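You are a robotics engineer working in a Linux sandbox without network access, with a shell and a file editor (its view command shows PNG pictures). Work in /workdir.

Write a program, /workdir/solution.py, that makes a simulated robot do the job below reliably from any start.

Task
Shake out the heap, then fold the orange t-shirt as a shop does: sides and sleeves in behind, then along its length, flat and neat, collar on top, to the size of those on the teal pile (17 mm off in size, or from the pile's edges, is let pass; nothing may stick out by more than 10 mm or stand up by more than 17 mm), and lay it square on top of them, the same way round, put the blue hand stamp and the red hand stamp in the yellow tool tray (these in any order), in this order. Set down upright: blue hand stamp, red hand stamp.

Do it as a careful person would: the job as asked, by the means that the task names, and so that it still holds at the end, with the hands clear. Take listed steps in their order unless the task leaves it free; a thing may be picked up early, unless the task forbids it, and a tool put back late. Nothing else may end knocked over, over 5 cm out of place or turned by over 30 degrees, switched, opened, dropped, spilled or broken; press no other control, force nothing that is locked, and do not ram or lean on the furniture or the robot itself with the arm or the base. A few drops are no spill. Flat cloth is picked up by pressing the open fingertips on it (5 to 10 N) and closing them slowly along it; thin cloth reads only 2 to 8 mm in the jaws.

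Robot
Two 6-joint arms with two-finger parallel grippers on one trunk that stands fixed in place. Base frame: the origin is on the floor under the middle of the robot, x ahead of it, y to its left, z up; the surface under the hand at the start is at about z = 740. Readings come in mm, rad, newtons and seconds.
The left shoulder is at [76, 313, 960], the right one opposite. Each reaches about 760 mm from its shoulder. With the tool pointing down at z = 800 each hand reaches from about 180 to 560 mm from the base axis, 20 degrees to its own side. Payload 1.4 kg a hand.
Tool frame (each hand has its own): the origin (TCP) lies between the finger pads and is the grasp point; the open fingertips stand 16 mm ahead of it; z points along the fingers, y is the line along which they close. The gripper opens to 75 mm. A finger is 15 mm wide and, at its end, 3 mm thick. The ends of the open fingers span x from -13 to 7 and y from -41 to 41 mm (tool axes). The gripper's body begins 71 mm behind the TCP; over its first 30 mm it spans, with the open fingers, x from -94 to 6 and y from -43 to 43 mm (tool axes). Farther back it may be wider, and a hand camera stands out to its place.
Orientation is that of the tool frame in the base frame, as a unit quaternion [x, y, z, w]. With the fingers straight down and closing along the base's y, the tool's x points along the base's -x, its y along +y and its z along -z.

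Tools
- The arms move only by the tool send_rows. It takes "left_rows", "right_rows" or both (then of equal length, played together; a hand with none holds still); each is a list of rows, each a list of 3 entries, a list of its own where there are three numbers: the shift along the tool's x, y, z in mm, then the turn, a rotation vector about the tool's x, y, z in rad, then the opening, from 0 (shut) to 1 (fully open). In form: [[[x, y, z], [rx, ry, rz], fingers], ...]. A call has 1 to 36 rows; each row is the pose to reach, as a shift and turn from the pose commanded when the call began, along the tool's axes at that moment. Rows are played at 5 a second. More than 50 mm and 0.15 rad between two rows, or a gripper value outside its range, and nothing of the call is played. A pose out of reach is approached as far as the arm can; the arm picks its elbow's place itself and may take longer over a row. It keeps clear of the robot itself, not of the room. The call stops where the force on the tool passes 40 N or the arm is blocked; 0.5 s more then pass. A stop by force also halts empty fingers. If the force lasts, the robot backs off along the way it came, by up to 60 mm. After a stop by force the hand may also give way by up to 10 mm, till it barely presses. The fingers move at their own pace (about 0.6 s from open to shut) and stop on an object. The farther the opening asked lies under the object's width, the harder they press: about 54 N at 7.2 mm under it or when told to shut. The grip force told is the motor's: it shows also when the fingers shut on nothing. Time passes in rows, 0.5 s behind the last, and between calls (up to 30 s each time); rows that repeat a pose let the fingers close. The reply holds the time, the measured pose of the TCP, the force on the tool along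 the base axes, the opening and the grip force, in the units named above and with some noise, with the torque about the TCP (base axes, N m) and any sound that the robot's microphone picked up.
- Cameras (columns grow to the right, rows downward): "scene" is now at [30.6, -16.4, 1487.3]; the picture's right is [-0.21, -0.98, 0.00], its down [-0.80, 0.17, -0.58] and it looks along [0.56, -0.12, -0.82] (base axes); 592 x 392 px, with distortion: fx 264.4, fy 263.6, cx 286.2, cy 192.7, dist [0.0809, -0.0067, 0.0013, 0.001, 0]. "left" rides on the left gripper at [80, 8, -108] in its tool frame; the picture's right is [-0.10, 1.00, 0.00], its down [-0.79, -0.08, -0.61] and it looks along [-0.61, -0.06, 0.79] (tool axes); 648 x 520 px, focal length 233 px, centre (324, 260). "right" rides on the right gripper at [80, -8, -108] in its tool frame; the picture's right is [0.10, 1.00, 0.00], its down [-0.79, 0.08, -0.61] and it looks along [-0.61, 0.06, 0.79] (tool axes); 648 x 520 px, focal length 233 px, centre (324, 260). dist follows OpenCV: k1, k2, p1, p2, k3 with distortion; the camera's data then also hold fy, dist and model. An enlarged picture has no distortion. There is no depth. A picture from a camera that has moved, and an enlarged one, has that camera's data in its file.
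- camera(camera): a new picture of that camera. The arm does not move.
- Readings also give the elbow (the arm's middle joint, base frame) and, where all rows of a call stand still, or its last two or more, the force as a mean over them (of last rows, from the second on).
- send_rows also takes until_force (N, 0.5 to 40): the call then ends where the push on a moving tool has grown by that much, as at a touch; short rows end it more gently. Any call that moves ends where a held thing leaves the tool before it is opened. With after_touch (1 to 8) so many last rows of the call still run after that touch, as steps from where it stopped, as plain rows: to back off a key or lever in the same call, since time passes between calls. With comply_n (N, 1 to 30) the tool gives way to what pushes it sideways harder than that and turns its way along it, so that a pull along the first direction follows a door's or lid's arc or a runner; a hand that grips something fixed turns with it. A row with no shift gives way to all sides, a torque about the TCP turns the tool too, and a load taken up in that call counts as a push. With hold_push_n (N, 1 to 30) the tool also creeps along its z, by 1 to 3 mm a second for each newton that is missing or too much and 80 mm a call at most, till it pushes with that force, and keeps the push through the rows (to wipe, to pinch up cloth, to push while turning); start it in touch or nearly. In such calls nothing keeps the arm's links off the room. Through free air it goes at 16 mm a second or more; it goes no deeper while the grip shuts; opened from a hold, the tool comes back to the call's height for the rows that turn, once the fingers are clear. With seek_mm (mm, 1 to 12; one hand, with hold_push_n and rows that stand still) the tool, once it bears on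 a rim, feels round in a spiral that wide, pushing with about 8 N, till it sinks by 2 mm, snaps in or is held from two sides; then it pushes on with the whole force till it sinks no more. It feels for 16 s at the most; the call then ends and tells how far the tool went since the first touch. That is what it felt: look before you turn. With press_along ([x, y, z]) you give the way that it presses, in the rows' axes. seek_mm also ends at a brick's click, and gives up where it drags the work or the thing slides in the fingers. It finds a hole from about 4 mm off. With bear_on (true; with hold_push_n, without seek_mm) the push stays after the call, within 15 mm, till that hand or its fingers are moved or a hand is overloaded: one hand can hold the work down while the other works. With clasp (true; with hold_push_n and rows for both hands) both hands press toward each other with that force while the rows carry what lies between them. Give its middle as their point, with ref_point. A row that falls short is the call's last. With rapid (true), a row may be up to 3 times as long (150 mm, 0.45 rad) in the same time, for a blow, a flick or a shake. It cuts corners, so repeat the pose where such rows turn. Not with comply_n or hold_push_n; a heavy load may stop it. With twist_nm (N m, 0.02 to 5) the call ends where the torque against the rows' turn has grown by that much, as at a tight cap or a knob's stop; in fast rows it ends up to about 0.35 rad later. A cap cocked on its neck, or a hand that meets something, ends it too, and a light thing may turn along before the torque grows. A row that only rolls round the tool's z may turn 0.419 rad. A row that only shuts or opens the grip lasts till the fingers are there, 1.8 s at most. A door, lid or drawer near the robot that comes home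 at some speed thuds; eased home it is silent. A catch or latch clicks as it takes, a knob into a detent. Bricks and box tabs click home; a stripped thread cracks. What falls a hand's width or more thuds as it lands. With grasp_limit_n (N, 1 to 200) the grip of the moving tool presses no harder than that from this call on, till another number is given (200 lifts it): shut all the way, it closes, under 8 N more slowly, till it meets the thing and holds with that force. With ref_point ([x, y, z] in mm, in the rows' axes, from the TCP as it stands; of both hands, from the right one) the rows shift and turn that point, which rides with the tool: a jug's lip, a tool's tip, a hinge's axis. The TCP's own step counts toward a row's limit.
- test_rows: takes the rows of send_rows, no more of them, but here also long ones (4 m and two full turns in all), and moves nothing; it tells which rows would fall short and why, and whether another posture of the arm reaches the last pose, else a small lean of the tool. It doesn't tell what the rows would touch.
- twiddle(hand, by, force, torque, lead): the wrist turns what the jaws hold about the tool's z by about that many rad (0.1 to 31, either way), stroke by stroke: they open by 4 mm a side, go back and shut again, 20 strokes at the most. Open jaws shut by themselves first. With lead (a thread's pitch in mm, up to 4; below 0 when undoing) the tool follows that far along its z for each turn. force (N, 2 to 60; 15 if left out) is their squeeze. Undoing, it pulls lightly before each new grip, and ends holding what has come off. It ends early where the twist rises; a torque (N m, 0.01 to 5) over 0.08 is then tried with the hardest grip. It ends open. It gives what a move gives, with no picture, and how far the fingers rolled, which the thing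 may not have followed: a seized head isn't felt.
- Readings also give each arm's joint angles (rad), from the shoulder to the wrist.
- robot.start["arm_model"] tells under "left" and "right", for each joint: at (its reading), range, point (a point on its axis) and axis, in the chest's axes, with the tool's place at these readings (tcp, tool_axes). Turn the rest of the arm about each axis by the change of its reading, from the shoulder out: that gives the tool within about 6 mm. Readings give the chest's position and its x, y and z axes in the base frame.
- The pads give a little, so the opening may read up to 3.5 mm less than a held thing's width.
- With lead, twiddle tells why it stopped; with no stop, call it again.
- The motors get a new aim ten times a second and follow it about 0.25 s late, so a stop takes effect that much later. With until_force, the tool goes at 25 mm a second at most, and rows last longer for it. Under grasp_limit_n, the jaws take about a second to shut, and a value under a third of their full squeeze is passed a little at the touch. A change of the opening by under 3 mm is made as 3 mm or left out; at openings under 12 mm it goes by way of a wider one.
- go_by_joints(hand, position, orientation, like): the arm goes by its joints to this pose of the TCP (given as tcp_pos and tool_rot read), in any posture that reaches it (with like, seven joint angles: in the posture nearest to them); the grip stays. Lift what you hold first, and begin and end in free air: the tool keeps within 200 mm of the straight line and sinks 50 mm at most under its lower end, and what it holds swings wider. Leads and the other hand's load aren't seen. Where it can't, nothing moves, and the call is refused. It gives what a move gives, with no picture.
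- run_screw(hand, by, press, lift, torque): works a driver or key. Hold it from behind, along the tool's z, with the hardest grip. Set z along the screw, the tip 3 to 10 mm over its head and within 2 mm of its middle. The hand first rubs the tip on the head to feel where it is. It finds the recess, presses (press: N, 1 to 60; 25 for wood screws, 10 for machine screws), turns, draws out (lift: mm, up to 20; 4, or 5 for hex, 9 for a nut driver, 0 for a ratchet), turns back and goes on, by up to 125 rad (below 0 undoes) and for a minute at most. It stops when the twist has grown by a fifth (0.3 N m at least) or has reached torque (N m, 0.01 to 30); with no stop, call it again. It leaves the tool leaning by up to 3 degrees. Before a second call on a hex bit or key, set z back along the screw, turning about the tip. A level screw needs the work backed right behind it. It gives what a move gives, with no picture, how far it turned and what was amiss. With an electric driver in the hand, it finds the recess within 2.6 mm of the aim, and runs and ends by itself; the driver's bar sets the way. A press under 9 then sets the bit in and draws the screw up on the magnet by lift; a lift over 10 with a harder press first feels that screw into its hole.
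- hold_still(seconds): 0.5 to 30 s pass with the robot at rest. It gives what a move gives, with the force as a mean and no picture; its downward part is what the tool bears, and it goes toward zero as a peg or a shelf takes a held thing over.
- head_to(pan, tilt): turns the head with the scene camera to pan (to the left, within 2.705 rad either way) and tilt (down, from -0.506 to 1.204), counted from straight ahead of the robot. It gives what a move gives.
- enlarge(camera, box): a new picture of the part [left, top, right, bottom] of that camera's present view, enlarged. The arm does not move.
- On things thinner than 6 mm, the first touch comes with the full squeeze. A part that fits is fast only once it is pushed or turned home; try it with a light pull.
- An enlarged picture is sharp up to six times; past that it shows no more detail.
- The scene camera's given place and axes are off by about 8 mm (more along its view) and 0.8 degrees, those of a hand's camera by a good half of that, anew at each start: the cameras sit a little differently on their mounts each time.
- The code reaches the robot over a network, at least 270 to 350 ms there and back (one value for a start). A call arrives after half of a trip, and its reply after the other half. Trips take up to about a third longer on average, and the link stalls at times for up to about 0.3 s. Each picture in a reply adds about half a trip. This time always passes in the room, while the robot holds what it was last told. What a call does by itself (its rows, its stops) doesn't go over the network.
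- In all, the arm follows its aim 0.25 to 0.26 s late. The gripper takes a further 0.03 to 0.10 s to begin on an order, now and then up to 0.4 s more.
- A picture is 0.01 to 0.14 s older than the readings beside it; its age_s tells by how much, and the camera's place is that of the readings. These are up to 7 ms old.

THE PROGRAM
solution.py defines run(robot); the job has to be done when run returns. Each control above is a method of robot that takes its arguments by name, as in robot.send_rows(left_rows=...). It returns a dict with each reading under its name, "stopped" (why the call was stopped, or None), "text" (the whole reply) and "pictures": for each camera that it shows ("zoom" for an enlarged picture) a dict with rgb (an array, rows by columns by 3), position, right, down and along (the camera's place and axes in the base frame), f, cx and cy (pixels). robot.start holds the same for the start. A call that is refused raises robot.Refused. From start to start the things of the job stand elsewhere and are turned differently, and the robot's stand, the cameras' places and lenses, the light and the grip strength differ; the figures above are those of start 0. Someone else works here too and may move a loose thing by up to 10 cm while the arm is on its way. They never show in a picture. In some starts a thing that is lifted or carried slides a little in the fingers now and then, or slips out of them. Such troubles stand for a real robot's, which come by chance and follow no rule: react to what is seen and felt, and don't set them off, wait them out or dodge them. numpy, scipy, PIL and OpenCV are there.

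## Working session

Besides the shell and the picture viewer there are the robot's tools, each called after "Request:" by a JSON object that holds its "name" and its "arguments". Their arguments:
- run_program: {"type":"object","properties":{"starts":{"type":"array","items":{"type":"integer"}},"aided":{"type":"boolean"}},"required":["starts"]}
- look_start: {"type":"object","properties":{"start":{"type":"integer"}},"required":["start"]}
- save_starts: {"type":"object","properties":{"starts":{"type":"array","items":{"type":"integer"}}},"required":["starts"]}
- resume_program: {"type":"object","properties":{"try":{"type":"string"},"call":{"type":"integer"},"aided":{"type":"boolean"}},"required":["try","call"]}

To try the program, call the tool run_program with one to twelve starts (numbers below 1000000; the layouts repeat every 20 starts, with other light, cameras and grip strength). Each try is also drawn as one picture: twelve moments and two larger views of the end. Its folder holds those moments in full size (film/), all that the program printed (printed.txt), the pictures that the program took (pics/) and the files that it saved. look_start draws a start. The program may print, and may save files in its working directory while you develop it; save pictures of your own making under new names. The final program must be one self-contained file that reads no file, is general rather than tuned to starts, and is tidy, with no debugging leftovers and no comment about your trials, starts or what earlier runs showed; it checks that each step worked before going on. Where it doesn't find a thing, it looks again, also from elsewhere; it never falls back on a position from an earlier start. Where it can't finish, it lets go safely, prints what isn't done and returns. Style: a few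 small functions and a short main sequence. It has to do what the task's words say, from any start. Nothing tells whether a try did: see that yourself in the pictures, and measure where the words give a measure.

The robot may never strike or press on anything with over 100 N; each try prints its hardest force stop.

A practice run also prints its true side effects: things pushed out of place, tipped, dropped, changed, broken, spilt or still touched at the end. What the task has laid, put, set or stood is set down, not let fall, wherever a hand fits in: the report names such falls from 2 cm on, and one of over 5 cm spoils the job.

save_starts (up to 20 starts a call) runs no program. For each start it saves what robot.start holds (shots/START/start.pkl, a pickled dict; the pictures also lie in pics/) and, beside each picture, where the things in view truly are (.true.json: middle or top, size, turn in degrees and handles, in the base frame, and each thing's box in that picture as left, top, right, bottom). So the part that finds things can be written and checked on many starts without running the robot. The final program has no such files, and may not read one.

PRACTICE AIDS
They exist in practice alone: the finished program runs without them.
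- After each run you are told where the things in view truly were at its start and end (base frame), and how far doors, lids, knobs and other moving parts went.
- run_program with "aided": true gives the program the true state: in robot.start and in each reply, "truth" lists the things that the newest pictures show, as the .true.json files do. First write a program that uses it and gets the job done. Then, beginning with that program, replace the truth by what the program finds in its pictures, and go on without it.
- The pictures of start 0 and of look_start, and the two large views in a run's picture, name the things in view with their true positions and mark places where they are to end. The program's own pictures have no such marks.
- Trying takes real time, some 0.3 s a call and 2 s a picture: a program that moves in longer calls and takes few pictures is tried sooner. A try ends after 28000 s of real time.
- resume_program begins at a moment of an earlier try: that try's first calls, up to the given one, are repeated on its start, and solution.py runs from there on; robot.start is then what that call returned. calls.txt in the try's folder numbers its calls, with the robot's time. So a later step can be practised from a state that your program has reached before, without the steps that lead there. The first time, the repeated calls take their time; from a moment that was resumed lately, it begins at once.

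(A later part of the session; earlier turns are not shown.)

```bash
cd /workdir; cat src/a_core.py src/b_see.py
```

```text
"""Shake out the orange t-shirt, fold it, lay it on the teal pile and stand both stamps in the tray.

Lengths are in mm. Places are those of the fingertips, in the base frame as the head camera sees it.
"""
import contextlib
import re
from collections import namedtuple

import cv2
import numpy as np
from scipy import ndimage, optimize, stats
from scipy.spatial.transform import Rotation as Rot

SIDE = {"left": 1, "right": -1}
SHOULDER = {"left": np.array([60.0, 300, 960]), "right": np.array([60.0, -300, 960])}
TIP = np.array([-2.0, 0, 16])                   # fingertips in the tool frame
CAMERA = np.array([80.0, 0, -108])              # hand camera in the tool frame
OPEN = 75.0
STEEP, GRAZING = 0.55, 0.27                     # sines of a hand camera's view: a good one, the least of use
TABLE, CLOTH, PILE_TOP = 740.0, 744.0, 790.0    # heights
MAT, HANDLE, KNOB = 749.0, 779.0, 786.0         # heights of a stamp's foot, its handle's middle and its knob
TRAY_FLOOR, TRAY_RIM = 753.0, 779.0
PACK, TRAY = (229, 189), (170, 130)             # length and width of a folded shirt and of the tray
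PILE_LAYERS, PILE_AREA = (759, 782), 36100      # heights of the pile's two shirts, area that both cover
WORK_AREA = (170, 790, -420, 260)               # x from, x to, y from, y to
STOCK_AREA = (170, 790, 60, 580)
WHOLE_TABLE = (170, 900, -420, 800)

Goal = namedtuple("Goal", "place turn gap", defaults=(None, None, None))
REST = {"rows": 1}


class Mishap(Exception):
    """A step did not come out as it should."""


def vec(*parts):
    return np.hstack(parts).astype(float)


def unit(v):
    return np.asarray(v, float) / np.linalg.norm(v)


def along(angle):
    return vec(np.cos(angle), np.sin(angle))


def bearing(v):
    return np.arctan2(v[1], v[0])


def leftward(v):
    return vec(-v[1], v[0])


# ---------------------------------------------------------------- what the arms can reach

def leaning(v):
    """Rotation that swings fingers which point down toward v, by |v| rad."""
    return Rot.from_rotvec([v[1], -v[0], 0])


def down(yaw=0.0, lean=(0, 0)):
    return leaning(lean) * Rot.from_euler("z", yaw) * Rot.from_euler("y", np.pi)


def outward(hand, place):
    return unit(place[:2] - SHOULDER[hand][:2])


def posture(hand, place, turn):
    """The room (rad) left to the nearest joint limit, and the places of elbow and wrist joints."""
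    x, y, z = turn.as_matrix().T
    wrist = place - 42 * x - 182.4 * z
    out = vec(outward(hand, wrist), 0)
    side = vec(leftward(out), 0)
    pitch = np.arctan2(z @ out, -z[2])
    knuckle = wrist - 73.7 * (np.sin(pitch) * out - vec(0, 0, np.cos(pitch)))
    root = SHOULDER[hand] + 20 * out
    far, high = (knuckle - root) @ out, (knuckle - root)[2]
    span, upper, fore = np.hypot(far, high), 264.0, 252.2
    bend = np.pi + 0.24 - np.arccos(np.clip((upper**2 + fore**2 - span**2) / (2 * upper * fore), -1, 1))
    lift = np.arctan2(far, high) - np.arccos(np.clip((upper**2 + span**2 - fore**2) / (2 * upper * span), -1, 1))
    level = side - z * (z @ side)
    room = min((514 - span) / 200, 2.0 - abs(bearing(out)), lift + 1.536, 2.06 - lift, 3.054 - bend,
               1.536 - abs(np.pi - pitch - lift - bend), 1.536 - abs(np.arcsin(np.clip(z @ side, -1, 1))),
               2.06 - abs(np.arctan2(level @ x, level @ y)))
    return room, (root + upper * (np.sin(lift) * out + vec(0, 0, np.cos(lift))), knuckle, wrist)


def reachable(hand, place, turn, room=0.04):
    """The turn, leaned away from the shoulder no more than the arm needs to get there."""
    out, best = outward(hand, place), (-9, turn)
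    for lean in np.arange(0, 1.9, 0.02):
        leaned = leaning(lean * out) * turn
        left = posture(hand, place, leaned)[0]
        if left > room:
            return leaned
        best = max(best, (left, leaned), key=lambda option: option[0])
    return best[1]


def pressing(hand, place, turn, force):
    """How far beyond a place the soft joints have to aim, to press down on it with that force and not slide."""
    elbow, knuckle, wrist = posture(hand, place, turn)[1]
    side = vec(leftward(outward(hand, wrist)), 0)
    joints = ((0.003, SHOULDER[hand], (0, 0, 1)), (0.011, SHOULDER[hand], side), (0.024, knuckle, side), (0.064, wrist, unit(wrist - knuckle)))
    swings = [(give / 1000, np.cross(axis, place - pivot)) for give, pivot, axis in joints]
    return -force * sum(give * swing[2] * swing for give, swing in swings) - (0, 0, 2)


def hand_clearance(place, turn):
    """Distance of gripper and hand camera from the robot's base plate and the table."""
    parts = np.array([(*CAMERA, 16), (6, 54, -69, 0), (6, -54, -69, 0), (-94, 43, -71, 0),
                      (-94, -43, -71, 0), (-44, 0, -130, 30), (-44, 0, -166, 30)], float)
    x, _, z = (place + turn.apply(parts[:, :3] - TIP)).T
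    return (np.minimum(np.maximum(x - 175, z - 853), z - TABLE) - parts[:, 3]).min()


def arm_clearance(left, right):
    """Distance between the two arms, each given as (place, turn)."""
    def links(hand, place, turn):
        x, _, z = turn.as_matrix().T
        elbow, knuckle, wrist = posture(hand, place, turn)[1]
        palm = place - 42 * x - 95 * z
        ends = np.array([(elbow, knuckle), (knuckle, wrist), (wrist, palm), (palm, place - 25 * z),
                         (place + 82 * x - 124 * z, place + 30 * x - 110 * z)])
        return ends[:, :1] + (ends[:, 1:] - ends[:, :1]) * np.linspace(0, 1, 8)[:, None]
    radius = vec(75, 85, 60, 25, 30)
    apart = links("left", *left)[:, None, :, None] - links("right", *right)[None, :, None, :]
    return (np.linalg.norm(apart, axis=-1).min((2, 3)) - radius[:, None] - radius).min()


def pinch_options(hand, spot, line, dip):
    """Ways (cost, pose) to stand both fingertips on the table, closing as nearly as may be along the line."""
    place, facing, options = vec(spot, TABLE), bearing(outward(hand, spot)), []
    for skew in np.arange(-1.5, 1.51, 0.1):
        outer = along(bearing(line) + skew)
        yaw = facing + (bearing(outer) - facing) % np.pi - np.pi / 2
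        for lean in (0, 0.25, -0.25, 0.5, -0.5):
            turn = reachable(hand, place, down(yaw, lean * along(yaw) - dip * outer), 0.08)
            jaw, clear = turn.apply([0, 1, 0]), hand_clearance(place, turn)
            if posture(hand, place, turn)[0] > 0.07 and abs(jaw[2] * np.sign(jaw[:2] @ outer) + dip) < 0.07 and clear > 5:
                options.append((abs(skew) + 0.3 * abs(lean) + 0.02 * max(0, 35 - clear) + 0.15 * max(0, 20 - clear), (place + (0, 0, 60), turn)))
    if not options:
        raise Mishap("the cloth lies out of reach")
    return sorted(options, key=lambda option: option[0])[:30]


def pinch_turns(rig, spots, dip):
    """For {hand: (spot, closing line)} the turns {hand: turn} that keep the arms apart."""
    left, right = (pinch_options(hand, spots[hand][0] + rig.offset[hand][:2], spots[hand][1], dip) if hand in spots
                   else [(0, rig.reading(hand))] for hand in SIDE)
    _, *poses = min(((a + b + 0.04 * max(0, 25 - arm_clearance(one, two)), one, two) for a, one in left for b, two in right),
                    key=lambda option: option[0])
    return {hand: turn for hand, (_, turn) in zip(SIDE, poses)}


# ---------------------------------------------------------------- moving

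def blend(a, b, share):
    return Goal(a.place + (b.place - a.place) * share,
                a.turn * Rot.from_rotvec((a.turn.inv() * b.turn).as_rotvec() * share), b.gap)


def row_count(a, b, step, swing):
    return max(int(np.ceil(max(np.linalg.norm(a[hand].place - b[hand].place) / step,
                               (a[hand].turn.inv() * b[hand].turn).magnitude() / swing, 1e-6))) for hand in a)


def rows_between(a, b, speed):
    parts = row_count(a, b, 47 * speed, 0.145 * speed)
    return [{hand: blend(a[hand], b[hand], (i + 1) / parts) for hand in a} for i in range(parts)]


class Rig:
    """The robot, moved to absolute fingertip goals, and what has been learned about its cameras."""

    def __init__(self, robot):
        self.robot, self.state = robot, robot.start
        self.offset = {hand: np.zeros(3) for hand in SIDE}      # arm readings less head camera's view
        self.found = {hand: [] for hand in SIDE}                # these offsets, where a hand's camera saw well
        self.mount = {hand: np.zeros(3) for hand in SIDE}       # error of a hand camera's place
        self.nearer = 0.0                                       # error of the head camera's place along its view
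        self.grey = {}                                          # each camera's colour of grey
        self.misses = dict.fromkeys(SIDE, 0)                    # pinches that caught nothing
        self.aim = {hand: Goal(*self.reading(hand), OPEN) for hand in SIDE}
        self.wish = {hand: self.aim[hand].turn for hand in SIDE}

    def call(self, name, **arguments):
        try:
            reply = getattr(self.robot, name)(**arguments)
        except self.robot.Refused as refusal:
            raise Mishap(f"{name} was refused: {refusal}") from refusal
        if "left_tcp_pos" in reply:
            self.state = reply
        return reply

    def reading(self, hand):
        turn = Rot.from_quat(self.state[hand + "_tool_rot"])
        return self.state[hand + "_tcp_pos"] + turn.apply(TIP), turn

    def place(self, hand):
        return self.reading(hand)[0] - self.offset[hand]

    def goal(self, hand):
        return self.aim[hand].place - self.offset[hand]

    def gap(self, hand):
        return self.state[hand + "_finger_gap"]

    def usual_offset(self, hand):
        return np.median(self.found[hand] or [self.offset[hand][:2]], 0)

    def sight(self, hand):
        """The direction from the fingertips to the hand's camera."""
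        return self.aim[hand].turn.apply(unit(CAMERA - TIP))

    def shifted(self, shift, hands=SIDE, **pace):
        return {**{hand: Goal(self.goal(hand) + shift) for hand in hands}, **pace}

    def start_afresh(self, hand, gap):
        self.aim[hand] = Goal(*self.reading(hand), gap)
        self.wish[hand] = self.aim[hand].turn

    def catch_up(self, hand):
        """In free air: takes up the robot's own aim again, which a stop may have set somewhere else."""
        if np.linalg.norm(self.place(hand) - self.goal(hand)) > 13:
            note("catch up", hand, self.place(hand) - self.goal(hand))  #dbg
            self.start_afresh(hand, self.aim[hand].gap)

    def plan(self, legs, hands, speed):
        now = {hand: self.aim[hand]._replace(turn=self.wish[hand]) for hand in hands}
        rows = [{hand: self.aim[hand] for hand in hands}]
        for leg in legs:
            end = dict(now)
            for hand in set(leg) & set(hands):
                place, turn, gap = leg[hand]
                end[hand] = Goal(now[hand].place if place is None else place + self.offset[hand],
                                 now[hand].turn if turn is None else turn, now[hand].gap if gap is None else gap)
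            count = max(leg.get("rows", 1), row_count(now, end, leg.get("step", 46), 0.145 * speed))
            for i in range(1, count + 1):
                row = {hand: blend(now[hand], end[hand], i / count) for hand in hands}
                rows += rows_between(rows[-1], {hand: goal._replace(turn=reachable(hand, *goal[:2])) for hand, goal in row.items()}, speed)
            now = end
        self.wish.update({hand: now[hand].turn for hand in hands})
        return rows[1:]

    def send(self, rows, rapid):
        """Plays the rows; gives how many were played, and by how much the last of them fell short."""
        arguments, shut = {"rapid": True} if rapid else {}, [hand for hand in SIDE if self.aim[hand].gap == 0]
        for hand in rows[0]:
            start, back = self.aim[hand].place, self.aim[hand].turn.inv()
            arguments[hand + "_rows"] = [[(back.apply(place - turn.apply(TIP) - start) + TIP).tolist(), (back * turn).as_rotvec().tolist(), gap / OPEN]
                                         for place, turn, gap in (row[hand] for row in rows)]
        reply = self.call("send_rows", **arguments)
        short = re.search(r"\(row (\d+):.*?short by ([\d.]+) mm", reply["text"])
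        played = int(short[1]) if short else len(rows)
        self.aim.update(rows[played - 1])
        show(self, list(rows[0]))  #dbg
        if reply["stopped"]:
            for hand in SIDE:
                self.start_afresh(hand, 0 if hand in shut and self.gap(hand) < 25 else min(OPEN, self.gap(hand)))
            raise Mishap(f"a move was {reply['stopped']}")
        if short:
            self.aim.update({hand: Goal(*self.reading(hand), self.aim[hand].gap) for hand in rows[0]})
        return played, 1 + float(short[2]) if short else 0

    def move(self, *legs, rapid=False):
        """Goes through the legs: {hand: Goal}, with "step" (mm a row) or "rows" (at least) for the pace."""
        hands, speed, shortfall = [hand for hand in SIDE if any(hand in leg for leg in legs)], 3 if rapid else 1, 0
        rows = self.plan(legs, hands, speed)
        while rows:
            rows = rows_between({hand: self.aim[hand] for hand in hands}, rows[0], speed) + rows[1:]
            played, short = self.send(rows[:36], rapid)
            rows, shortfall = rows[played:], shortfall + (short and 6 + short)
            if shortfall > 36:
                self.wish.update({hand: self.aim[hand].turn for hand in hands})
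                raise Mishap("a place is out of the arm's reach")


def parked(hand):
    place = vec(305, SIDE[hand] * 400, 965) if hand == "right" else vec(310, 540, 965)
    return Goal(place, down(bearing(outward(hand, place)), 0.3 * outward(hand, place)), OPEN)


def park(rig, hands=SIDE):
    rig.move({hand: parked(hand) for hand in hands})


# ---------------------------------------------------------------- seeing

COLOURS = {     # tests on log(red / green) and log(green / blue)
    "orange": lambda a, b: (a > 0.25) & (a > b) & (a < 0.9) & (b > 0.03),
    "teal": lambda a, b: (a < -0.25) & (b > -0.22) & (b < 0.15),
    "yellow": lambda a, b: (b > 0.9) & (a > 0) & (a < 0.45),
    "blue": lambda a, b: (a < -0.15) & (b < -0.25),
    "red": lambda a, b: (a > 0.45) & (b < 0.4 * a),
}


def log_colour(rgb):
    light = np.log(cv2.GaussianBlur(rgb.astype(np.float32), (0, 0), 0.8) + 4)
    return light[..., :2] - light[..., 1:], light[..., 1]


def grey_of(rgb):
    tint, light = log_colour(rgb)
    return np.median(tint[(np.abs(tint).max(-1) < 0.25) & (light > np.percentile(light, 30))], 0)


def project(picture, points):
    ray = np.asarray(points, float) - picture["position"]
    depth = np.maximum(ray @ picture["along"], 1e-3)
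    x, y = ray @ picture["right"] / depth, ray @ picture["down"] / depth
    if picture.get("dist") is not None:
        (k1, k2, p1, p2, k3), r = picture["dist"], x * x + y * y
        gain = 1 + k1 * r + k2 * r**2 + k3 * r**3
        x, y = x * gain + 2 * p1 * x * y + p2 * (r + 2 * x * x), y * gain + p1 * (r + 2 * y * y) + 2 * p2 * x * y
    return np.stack([picture["cx"] + picture["f"] * x, picture["cy"] + picture.get("fy", picture["f"]) * y], -1)


def largest(mask):
    count, labels, sizes, _ = cv2.connectedComponentsWithStats(mask.astype(np.uint8))
    return labels == 1 + sizes[1:, cv2.CC_STAT_AREA].argmax() if count > 1 else mask


class Map:
    """A picture as seen from above on the plane at height z; rows run along x and columns along y."""
    CELL = 1.5

    def __init__(self, picture, area, z):
        self.picture, self.origin, self.z = picture, vec(area[0], area[2]), z
        self.xy = np.stack(np.meshgrid(np.arange(*area[:2], self.CELL), np.arange(*area[2:], self.CELL), indexing="ij"), -1)
        self.pixel = project(picture, np.dstack([self.xy, np.full(self.xy.shape[:2], z)])).astype(np.float32)
        self.seen = self.warp(picture.get("free", np.ones(picture["rgb"].shape[:2]))) > 0.5
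        tint, light = log_colour(picture["rgb"])
        self.tint, self.light = np.moveaxis(tint - picture["grey"], -1, 0), self.warp(light)

    def warp(self, layer):
        return cv2.remap(layer.astype(np.float32), self.pixel, None, cv2.INTER_LINEAR)

    def mask(self, colour):
        return self.warp(COLOURS[colour](*self.tint)) > 0.5

    def thing(self, colour):
        """The largest patch of that colour, without its holes."""
        return ndimage.binary_fill_holes(largest(ndimage.binary_opening(self.mask(colour) & self.seen, np.ones((2, 2)))))

    def area(self, mask):
        return mask.sum() * self.CELL**2

    def sample(self, layer, points):
        cells = np.moveaxis((points - self.origin) / self.CELL, -1, 0)
        return ndimage.map_coordinates(layer.astype(np.float32), cells, order=1)

    def outline(self, mask):
        contours = cv2.findContours(mask.astype(np.uint8), cv2.RETR_EXTERNAL, cv2.CHAIN_APPROX_NONE)[0]
        return self.origin + max(contours, key=len)[:, 0, ::-1] * self.CELL


def around(spot, reach):
    return spot[0] - reach, spot[0] + reach, spot[1] - reach, spot[1] + reach


def head_picture(rig, area, heights=(TABLE, PILE_TOP)):
    corners = project(rig.scene, [(x, y, z) for x in area[:2] for y in area[2:] for z in heights])
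    size = vec(rig.scene["rgb"].shape[1::-1]) - 1
    box = vec(np.clip(corners.min(0), 0, size), np.clip(corners.max(0), 0, size)).astype(int).tolist()
    picture = rig.call("enlarge", camera="scene", box=box)["pictures"]["zoom"]
    return {**picture, "grey": rig.grey.get("scene"), "position": picture["position"] + rig.nearer * rig.scene["along"]}


def hand_picture(rig, hand):
    """The hand camera's picture in the head camera's frame, with the part that the gripper leaves free."""
    picture = rig.call("camera", camera=hand)["pictures"][hand]
    turn = rig.reading(hand)[1]
    picture = {**picture, "grey": rig.grey.get(hand), "free": np.ones(picture["rgb"].shape[:2], np.uint8),
               "position": picture["position"] + turn.apply(rig.mount[hand]) - rig.offset[hand]}
    half = rig.gap(hand) / 2
    shapes = [[(x, side * (half + y), z) for x, y, z in ((8, -2, 19), (8, 7, 19), (-14, -2, 19), (12, -3, -72),
                                                         (12, 45, -72), (-40, -3, -72), (-40, 45, -72))] for side in (1, -1)]
    for shape in shapes:
        pixels = project(picture, rig.place(hand) + turn.apply(np.array(shape) - TIP))
        cv2.fillConvexPoly(picture["free"], cv2.convexHull(pixels.astype(np.int32)), 0)
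    picture["free"][int(picture["cy"] + 0.3 * picture["f"]):] = 0
    return picture


def fingertip_pixel(picture, expected):
    """The point of the dark finger that reaches up into the picture near the expected pixel."""
    left, top = np.round(expected).astype(int) - 28
    patch = cv2.GaussianBlur(picture["rgb"].max(-1).astype(np.float32), (0, 0), 0.8)[top:top + 74, left:left + 57]
    rows, columns = np.nonzero(largest(patch < np.mean(np.percentile(patch, [8, 75]))))
    return vec(left + columns[rows <= rows.min() + 2].mean(), top + rows.min())


def calibrate_hand(rig, hand):
    """Sets the hand camera's place right by the two fingertips; False where they do not show clearly."""
    picture, turn = hand_picture(rig, hand), rig.reading(hand)[1]
    rig.grey[hand] = grey_of(picture["rgb"][:int(picture["cy"])])
    tips = rig.place(hand) + turn.apply([vec(4, side * (rig.gap(hand) / 2 + 2.5), 16) - TIP for side in (1, -1)])
    seen = [fingertip_pixel(picture, pixel) for pixel in project(picture, tips)]
    fit = optimize.least_squares(lambda shift: (project(picture, tips - shift) - seen).ravel(), np.zeros(3))
    note("tips", hand, fit.x, fit.fun)  #dbg
    if np.abs(fit.fun).max() > 1.6 or np.linalg.norm(fit.x) > 22:
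        return False
    rig.mount[hand] += turn.inv().apply(fit.x)
    return True


def aim_head(rig, pan):
    rig.call("head_to", pan=pan, tilt=1.05)
    rig.scene = rig.call("camera", camera="scene")["pictures"]["scene"]


def calibrate(rig):
    """Sets the hand cameras right over bare table, and the head camera's distance by the pile's known size."""
    hands = list(SIDE)
    for x, y in ((440, 0), (480, -50), (380, 30)):
        if hands:
            rig.move({hand: Goal(vec(x, y + (30 if hand == "left" else -200), 950), down(), OPEN) for hand in hands}, REST)
            hands = [hand for hand in hands if not calibrate_hand(rig, hand)]
    park(rig)
    aim_head(rig, 0.0)
    rig.grey["scene"] = grey_of(head_picture(rig, WORK_AREA)["rgb"])
    pile = look(rig, "teal", PILE_LAYERS, STOCK_AREA)
    scale = np.sqrt(pile.area(pile.shape) / PILE_AREA)
    rig.nearer = np.clip((1 - 1 / scale) * (PILE_TOP - rig.scene["position"][2]) / rig.scene["along"][2], -60, 60)
    note("scale", f"{scale:.3f}", rig.nearer)  #dbg


def look(rig, colour="orange", heights=(CLOTH,), area=WORK_AREA, least=8000):
    """Map with the largest thing of a colour, cut to what it covers at all the heights; else it looks about."""
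    for pan in (None, 0.4, -0.4, 0.0):
        if pan is not None:
            area = WHOLE_TABLE
            aim_head(rig, pan)
        picture = head_picture(rig, area)
        views = [Map(picture, area, z) for z in heights]
        view = views[-1]
        view.shape = np.logical_and.reduce([layer.thing(colour) for layer in views])
        if view.area(view.shape) > least:
            view.edge, view.middle = view.outline(view.shape), view.xy[view.shape].mean(0)
            return view
    raise Mishap(f"nothing {colour} is to be seen")


def shift_seen(rig, hand, view, spot, spread=28, reach=36):
    """How far from the head camera's view the hand camera sees the shirt round the spot, and the share that differs.

    Table that raised cloth may hide counts less, and so does a match far from the hand's usual offset.
    """
    close, sight = Map(hand_picture(rig, hand), around(spot, 2 * spread + reach), CLOTH), rig.sight(hand)
    border = int(reach / Map.CELL)
    cells = close.xy[border:-border, border:-border]
    cloth, *raised = [view.sample(view.shape, cells + z * sight[:2] / sight[2]) for z in range(0, 25, 3)]
    weight = np.exp(-((cells - spot)**2).sum(-1) / (2 * spread**2)) * np.where((np.max(raised, 0) > 0.5) & (cloth < 0.5), 0.3, 1)
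    weight, known = weight.astype(np.float32), close.seen.astype(np.float32)
    agree = cv2.matchTemplate((2 * close.mask("orange").astype(np.float32) - 1) * known, (2 * cloth - 1) * weight, cv2.TM_CCORR)
    total = cv2.matchTemplate(known, weight, cv2.TM_CCORR)
    differ = np.where(total > 0.3 * weight.sum(), 0.5 - 0.5 * agree / np.maximum(total, 1), 1)
    shifts = (np.moveaxis(np.indices(differ.shape), 0, -1) - border) * Map.CELL
    unusual = ((rig.offset[hand][:2] + shifts - rig.usual_offset(hand))**2).sum(-1) / reach**2
    doubt = 0.03 if not rig.found[hand] else 0.1 if sight[2] > STEEP else 0.25
    best = np.unravel_index((differ + doubt * unusual).argmin(), differ.shape)
    note("register", hand, shifts[best], "differ", f"{differ[best]:.3f}", "offset", rig.offset[hand], "hand off spot", rig.place(hand)[:2] - spot - shifts[best])  #dbg
    draw(close, "reg" + hand[0], [spot + shifts[best], rig.place(hand)], [view.edge + shifts[best]], 2)  #dbg
    return shifts[best], differ[best]


def white_print(view):
    """What shows of the badge and the lettering on the shirt's front."""
    redness, band = view.warp(view.tint[0]), np.abs(view.xy[..., 1] - view.middle[1]) < 90
    white = band & (redness < 0.7 * np.median(redness[view.shape])) & (view.light > np.median(view.light[view.shape]) + 0.2)
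    rows = np.flatnonzero((view.shape & band).any(1))
    white[:rows[0]] = white[rows[-1]:] = False
    return white & (white.sum(1, keepdims=True) > 4)


def face_up(view):
    """Whether the print shows with plain cloth beyond it; on a flap that lies over the back, the collar's seams are there."""
    white = view.xy[white_print(view)]
    if len(white) < 40:
        return False
    beyond = np.stack(np.meshgrid(white[:, 0].max() + np.arange(24, 84, 1.5), np.median(white[:, 1]) + np.arange(-68, 68, 1.5)), -1)
    seams, grain = np.percentile(view.sample(ndimage.black_tophat(view.light, 5), beyond), [98.5, 70])
    note("lettering", len(white), seams / grain)  #dbg
    return seams < 3.7 * grain


class Frame:
    """Shirt coordinates: u runs from the collar's peaks toward the hem, v to the left of that."""

    def __init__(self, origin, angle):
        self.origin, self.angle = origin, angle
        self.axes = np.array([along(angle), leftward(along(angle))])

    def at(self, u, v, *z):
        return vec(self.origin + vec(u, v) @ self.axes, *z)

    def local(self, points):
        return (points - self.origin) @ self.axes.T

    def moved(self, u, v, angle=0.0, pivot=0.0):
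        """This frame shifted along its own axes and turned about the point u = pivot of its middle line."""
        return Frame(self.at(pivot + u, v) - pivot * along(self.angle + angle), self.angle + angle)

    def span(self, edge, axis, stations):
        """Least and greatest u (axis 0) or v (axis 1) of an outline, at each station of the other coordinate."""
        points = self.local(edge)
        cuts = [points[np.abs(points[:, 1 - axis] - station) < 3, axis] for station in stations]
        if any(len(cut) == 0 for cut in cuts):
            raise Mishap("the shirt does not lie as expected")
        return np.array([(cut.min(), cut.max()) for cut in cuts])

    def fitted(self, edge, stations):
        """This frame moved onto the outline: midway between its sides at the stations, and to its collar."""
        frame = self
        for _ in range(2):
            slope, middle = stats.theilslopes(frame.span(edge, 1, stations).mean(1), stations, method="joint")[:2]
            frame = frame.moved(0, middle, np.arctan(slope))
            frame = frame.moved(np.mean([frame.span(edge, 0, side * np.arange(30, 71, 5))[:, 0].min() for side in (1, -1)]), 0)
        return frame


def farthest(edge, near, direction, within):
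    points = edge[np.linalg.norm(edge - near, axis=1) < within]
    if len(points) == 0:
        raise Mishap("the cloth is not where it was left")
    return points[points @ direction > (points @ direction).max() - 1.5].mean(0)


def find_hem(view):
    """The left and right corner and the outward normal of a far edge that is as long and square as the hem; or None."""
    best = (0.0, None, None)
    deep, wide = np.meshgrid(np.arange(-72, 25, 6.0), np.arange(-180, 181, 6.0), indexing="ij")
    inside, outside = (deep < -10) & (np.abs(wide) < 142), (deep > 10) | (np.abs(wide) > 172)
    corner, points = 1 + 3 * (np.abs(wide) > 110), view.edge[::6]
    for first in points:
        for second in points[(np.abs(np.linalg.norm(points - first, axis=1) - 305) < 25) & (points[:, 1] < first[1] - 230)]:
            across = unit(first - second)
            cloth = view.sample(view.shape, (first + second) / 2 - deep[..., None] * leftward(across) + wide[..., None] * across)
            score = min(np.average(cloth[inside], weights=corner[inside]), 1 - np.average(cloth[outside], weights=corner[outside]))
            best = max(best, (score, first, second), key=lambda found: found[0])
    score, first, second = best
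    note("hem score", f"{score:.3f}", first, second)  #dbg
    if score < 0.93:
        return None
    across = unit(first - second)
    out = -leftward(across)
    return farthest(view.edge, first, unit(out + across), 35), farthest(view.edge, second, unit(out - across), 35), out


def stitched(view, left, right, out):
    """Whether the dark line of the hem's seam runs along both halves of that edge, so that it is not tucked under."""
    depth = np.arange(-45, 16.0)
    cuts = (left + (right - left) * np.linspace(0.08, 0.92, 60)[:, None])[:, None] + depth[:, None] * out
    cuts = cuts + ndimage.gaussian_filter1d(view.sample(view.shape, cuts).sum(1) - 45, 3, mode="nearest")[:, None, None] * out
    dip = view.sample(view.light, cuts) - (view.sample(view.light, cuts + 4 * out) + view.sample(view.light, cuts - 4 * out)) / 2
    halves = np.median(dip.reshape(2, 30, -1), 1)[:, (depth > -28) & (depth < -8)].min(1)
    note("stitch", (halves * 100).round())  #dbg
    return halves.max() < -0.035
```

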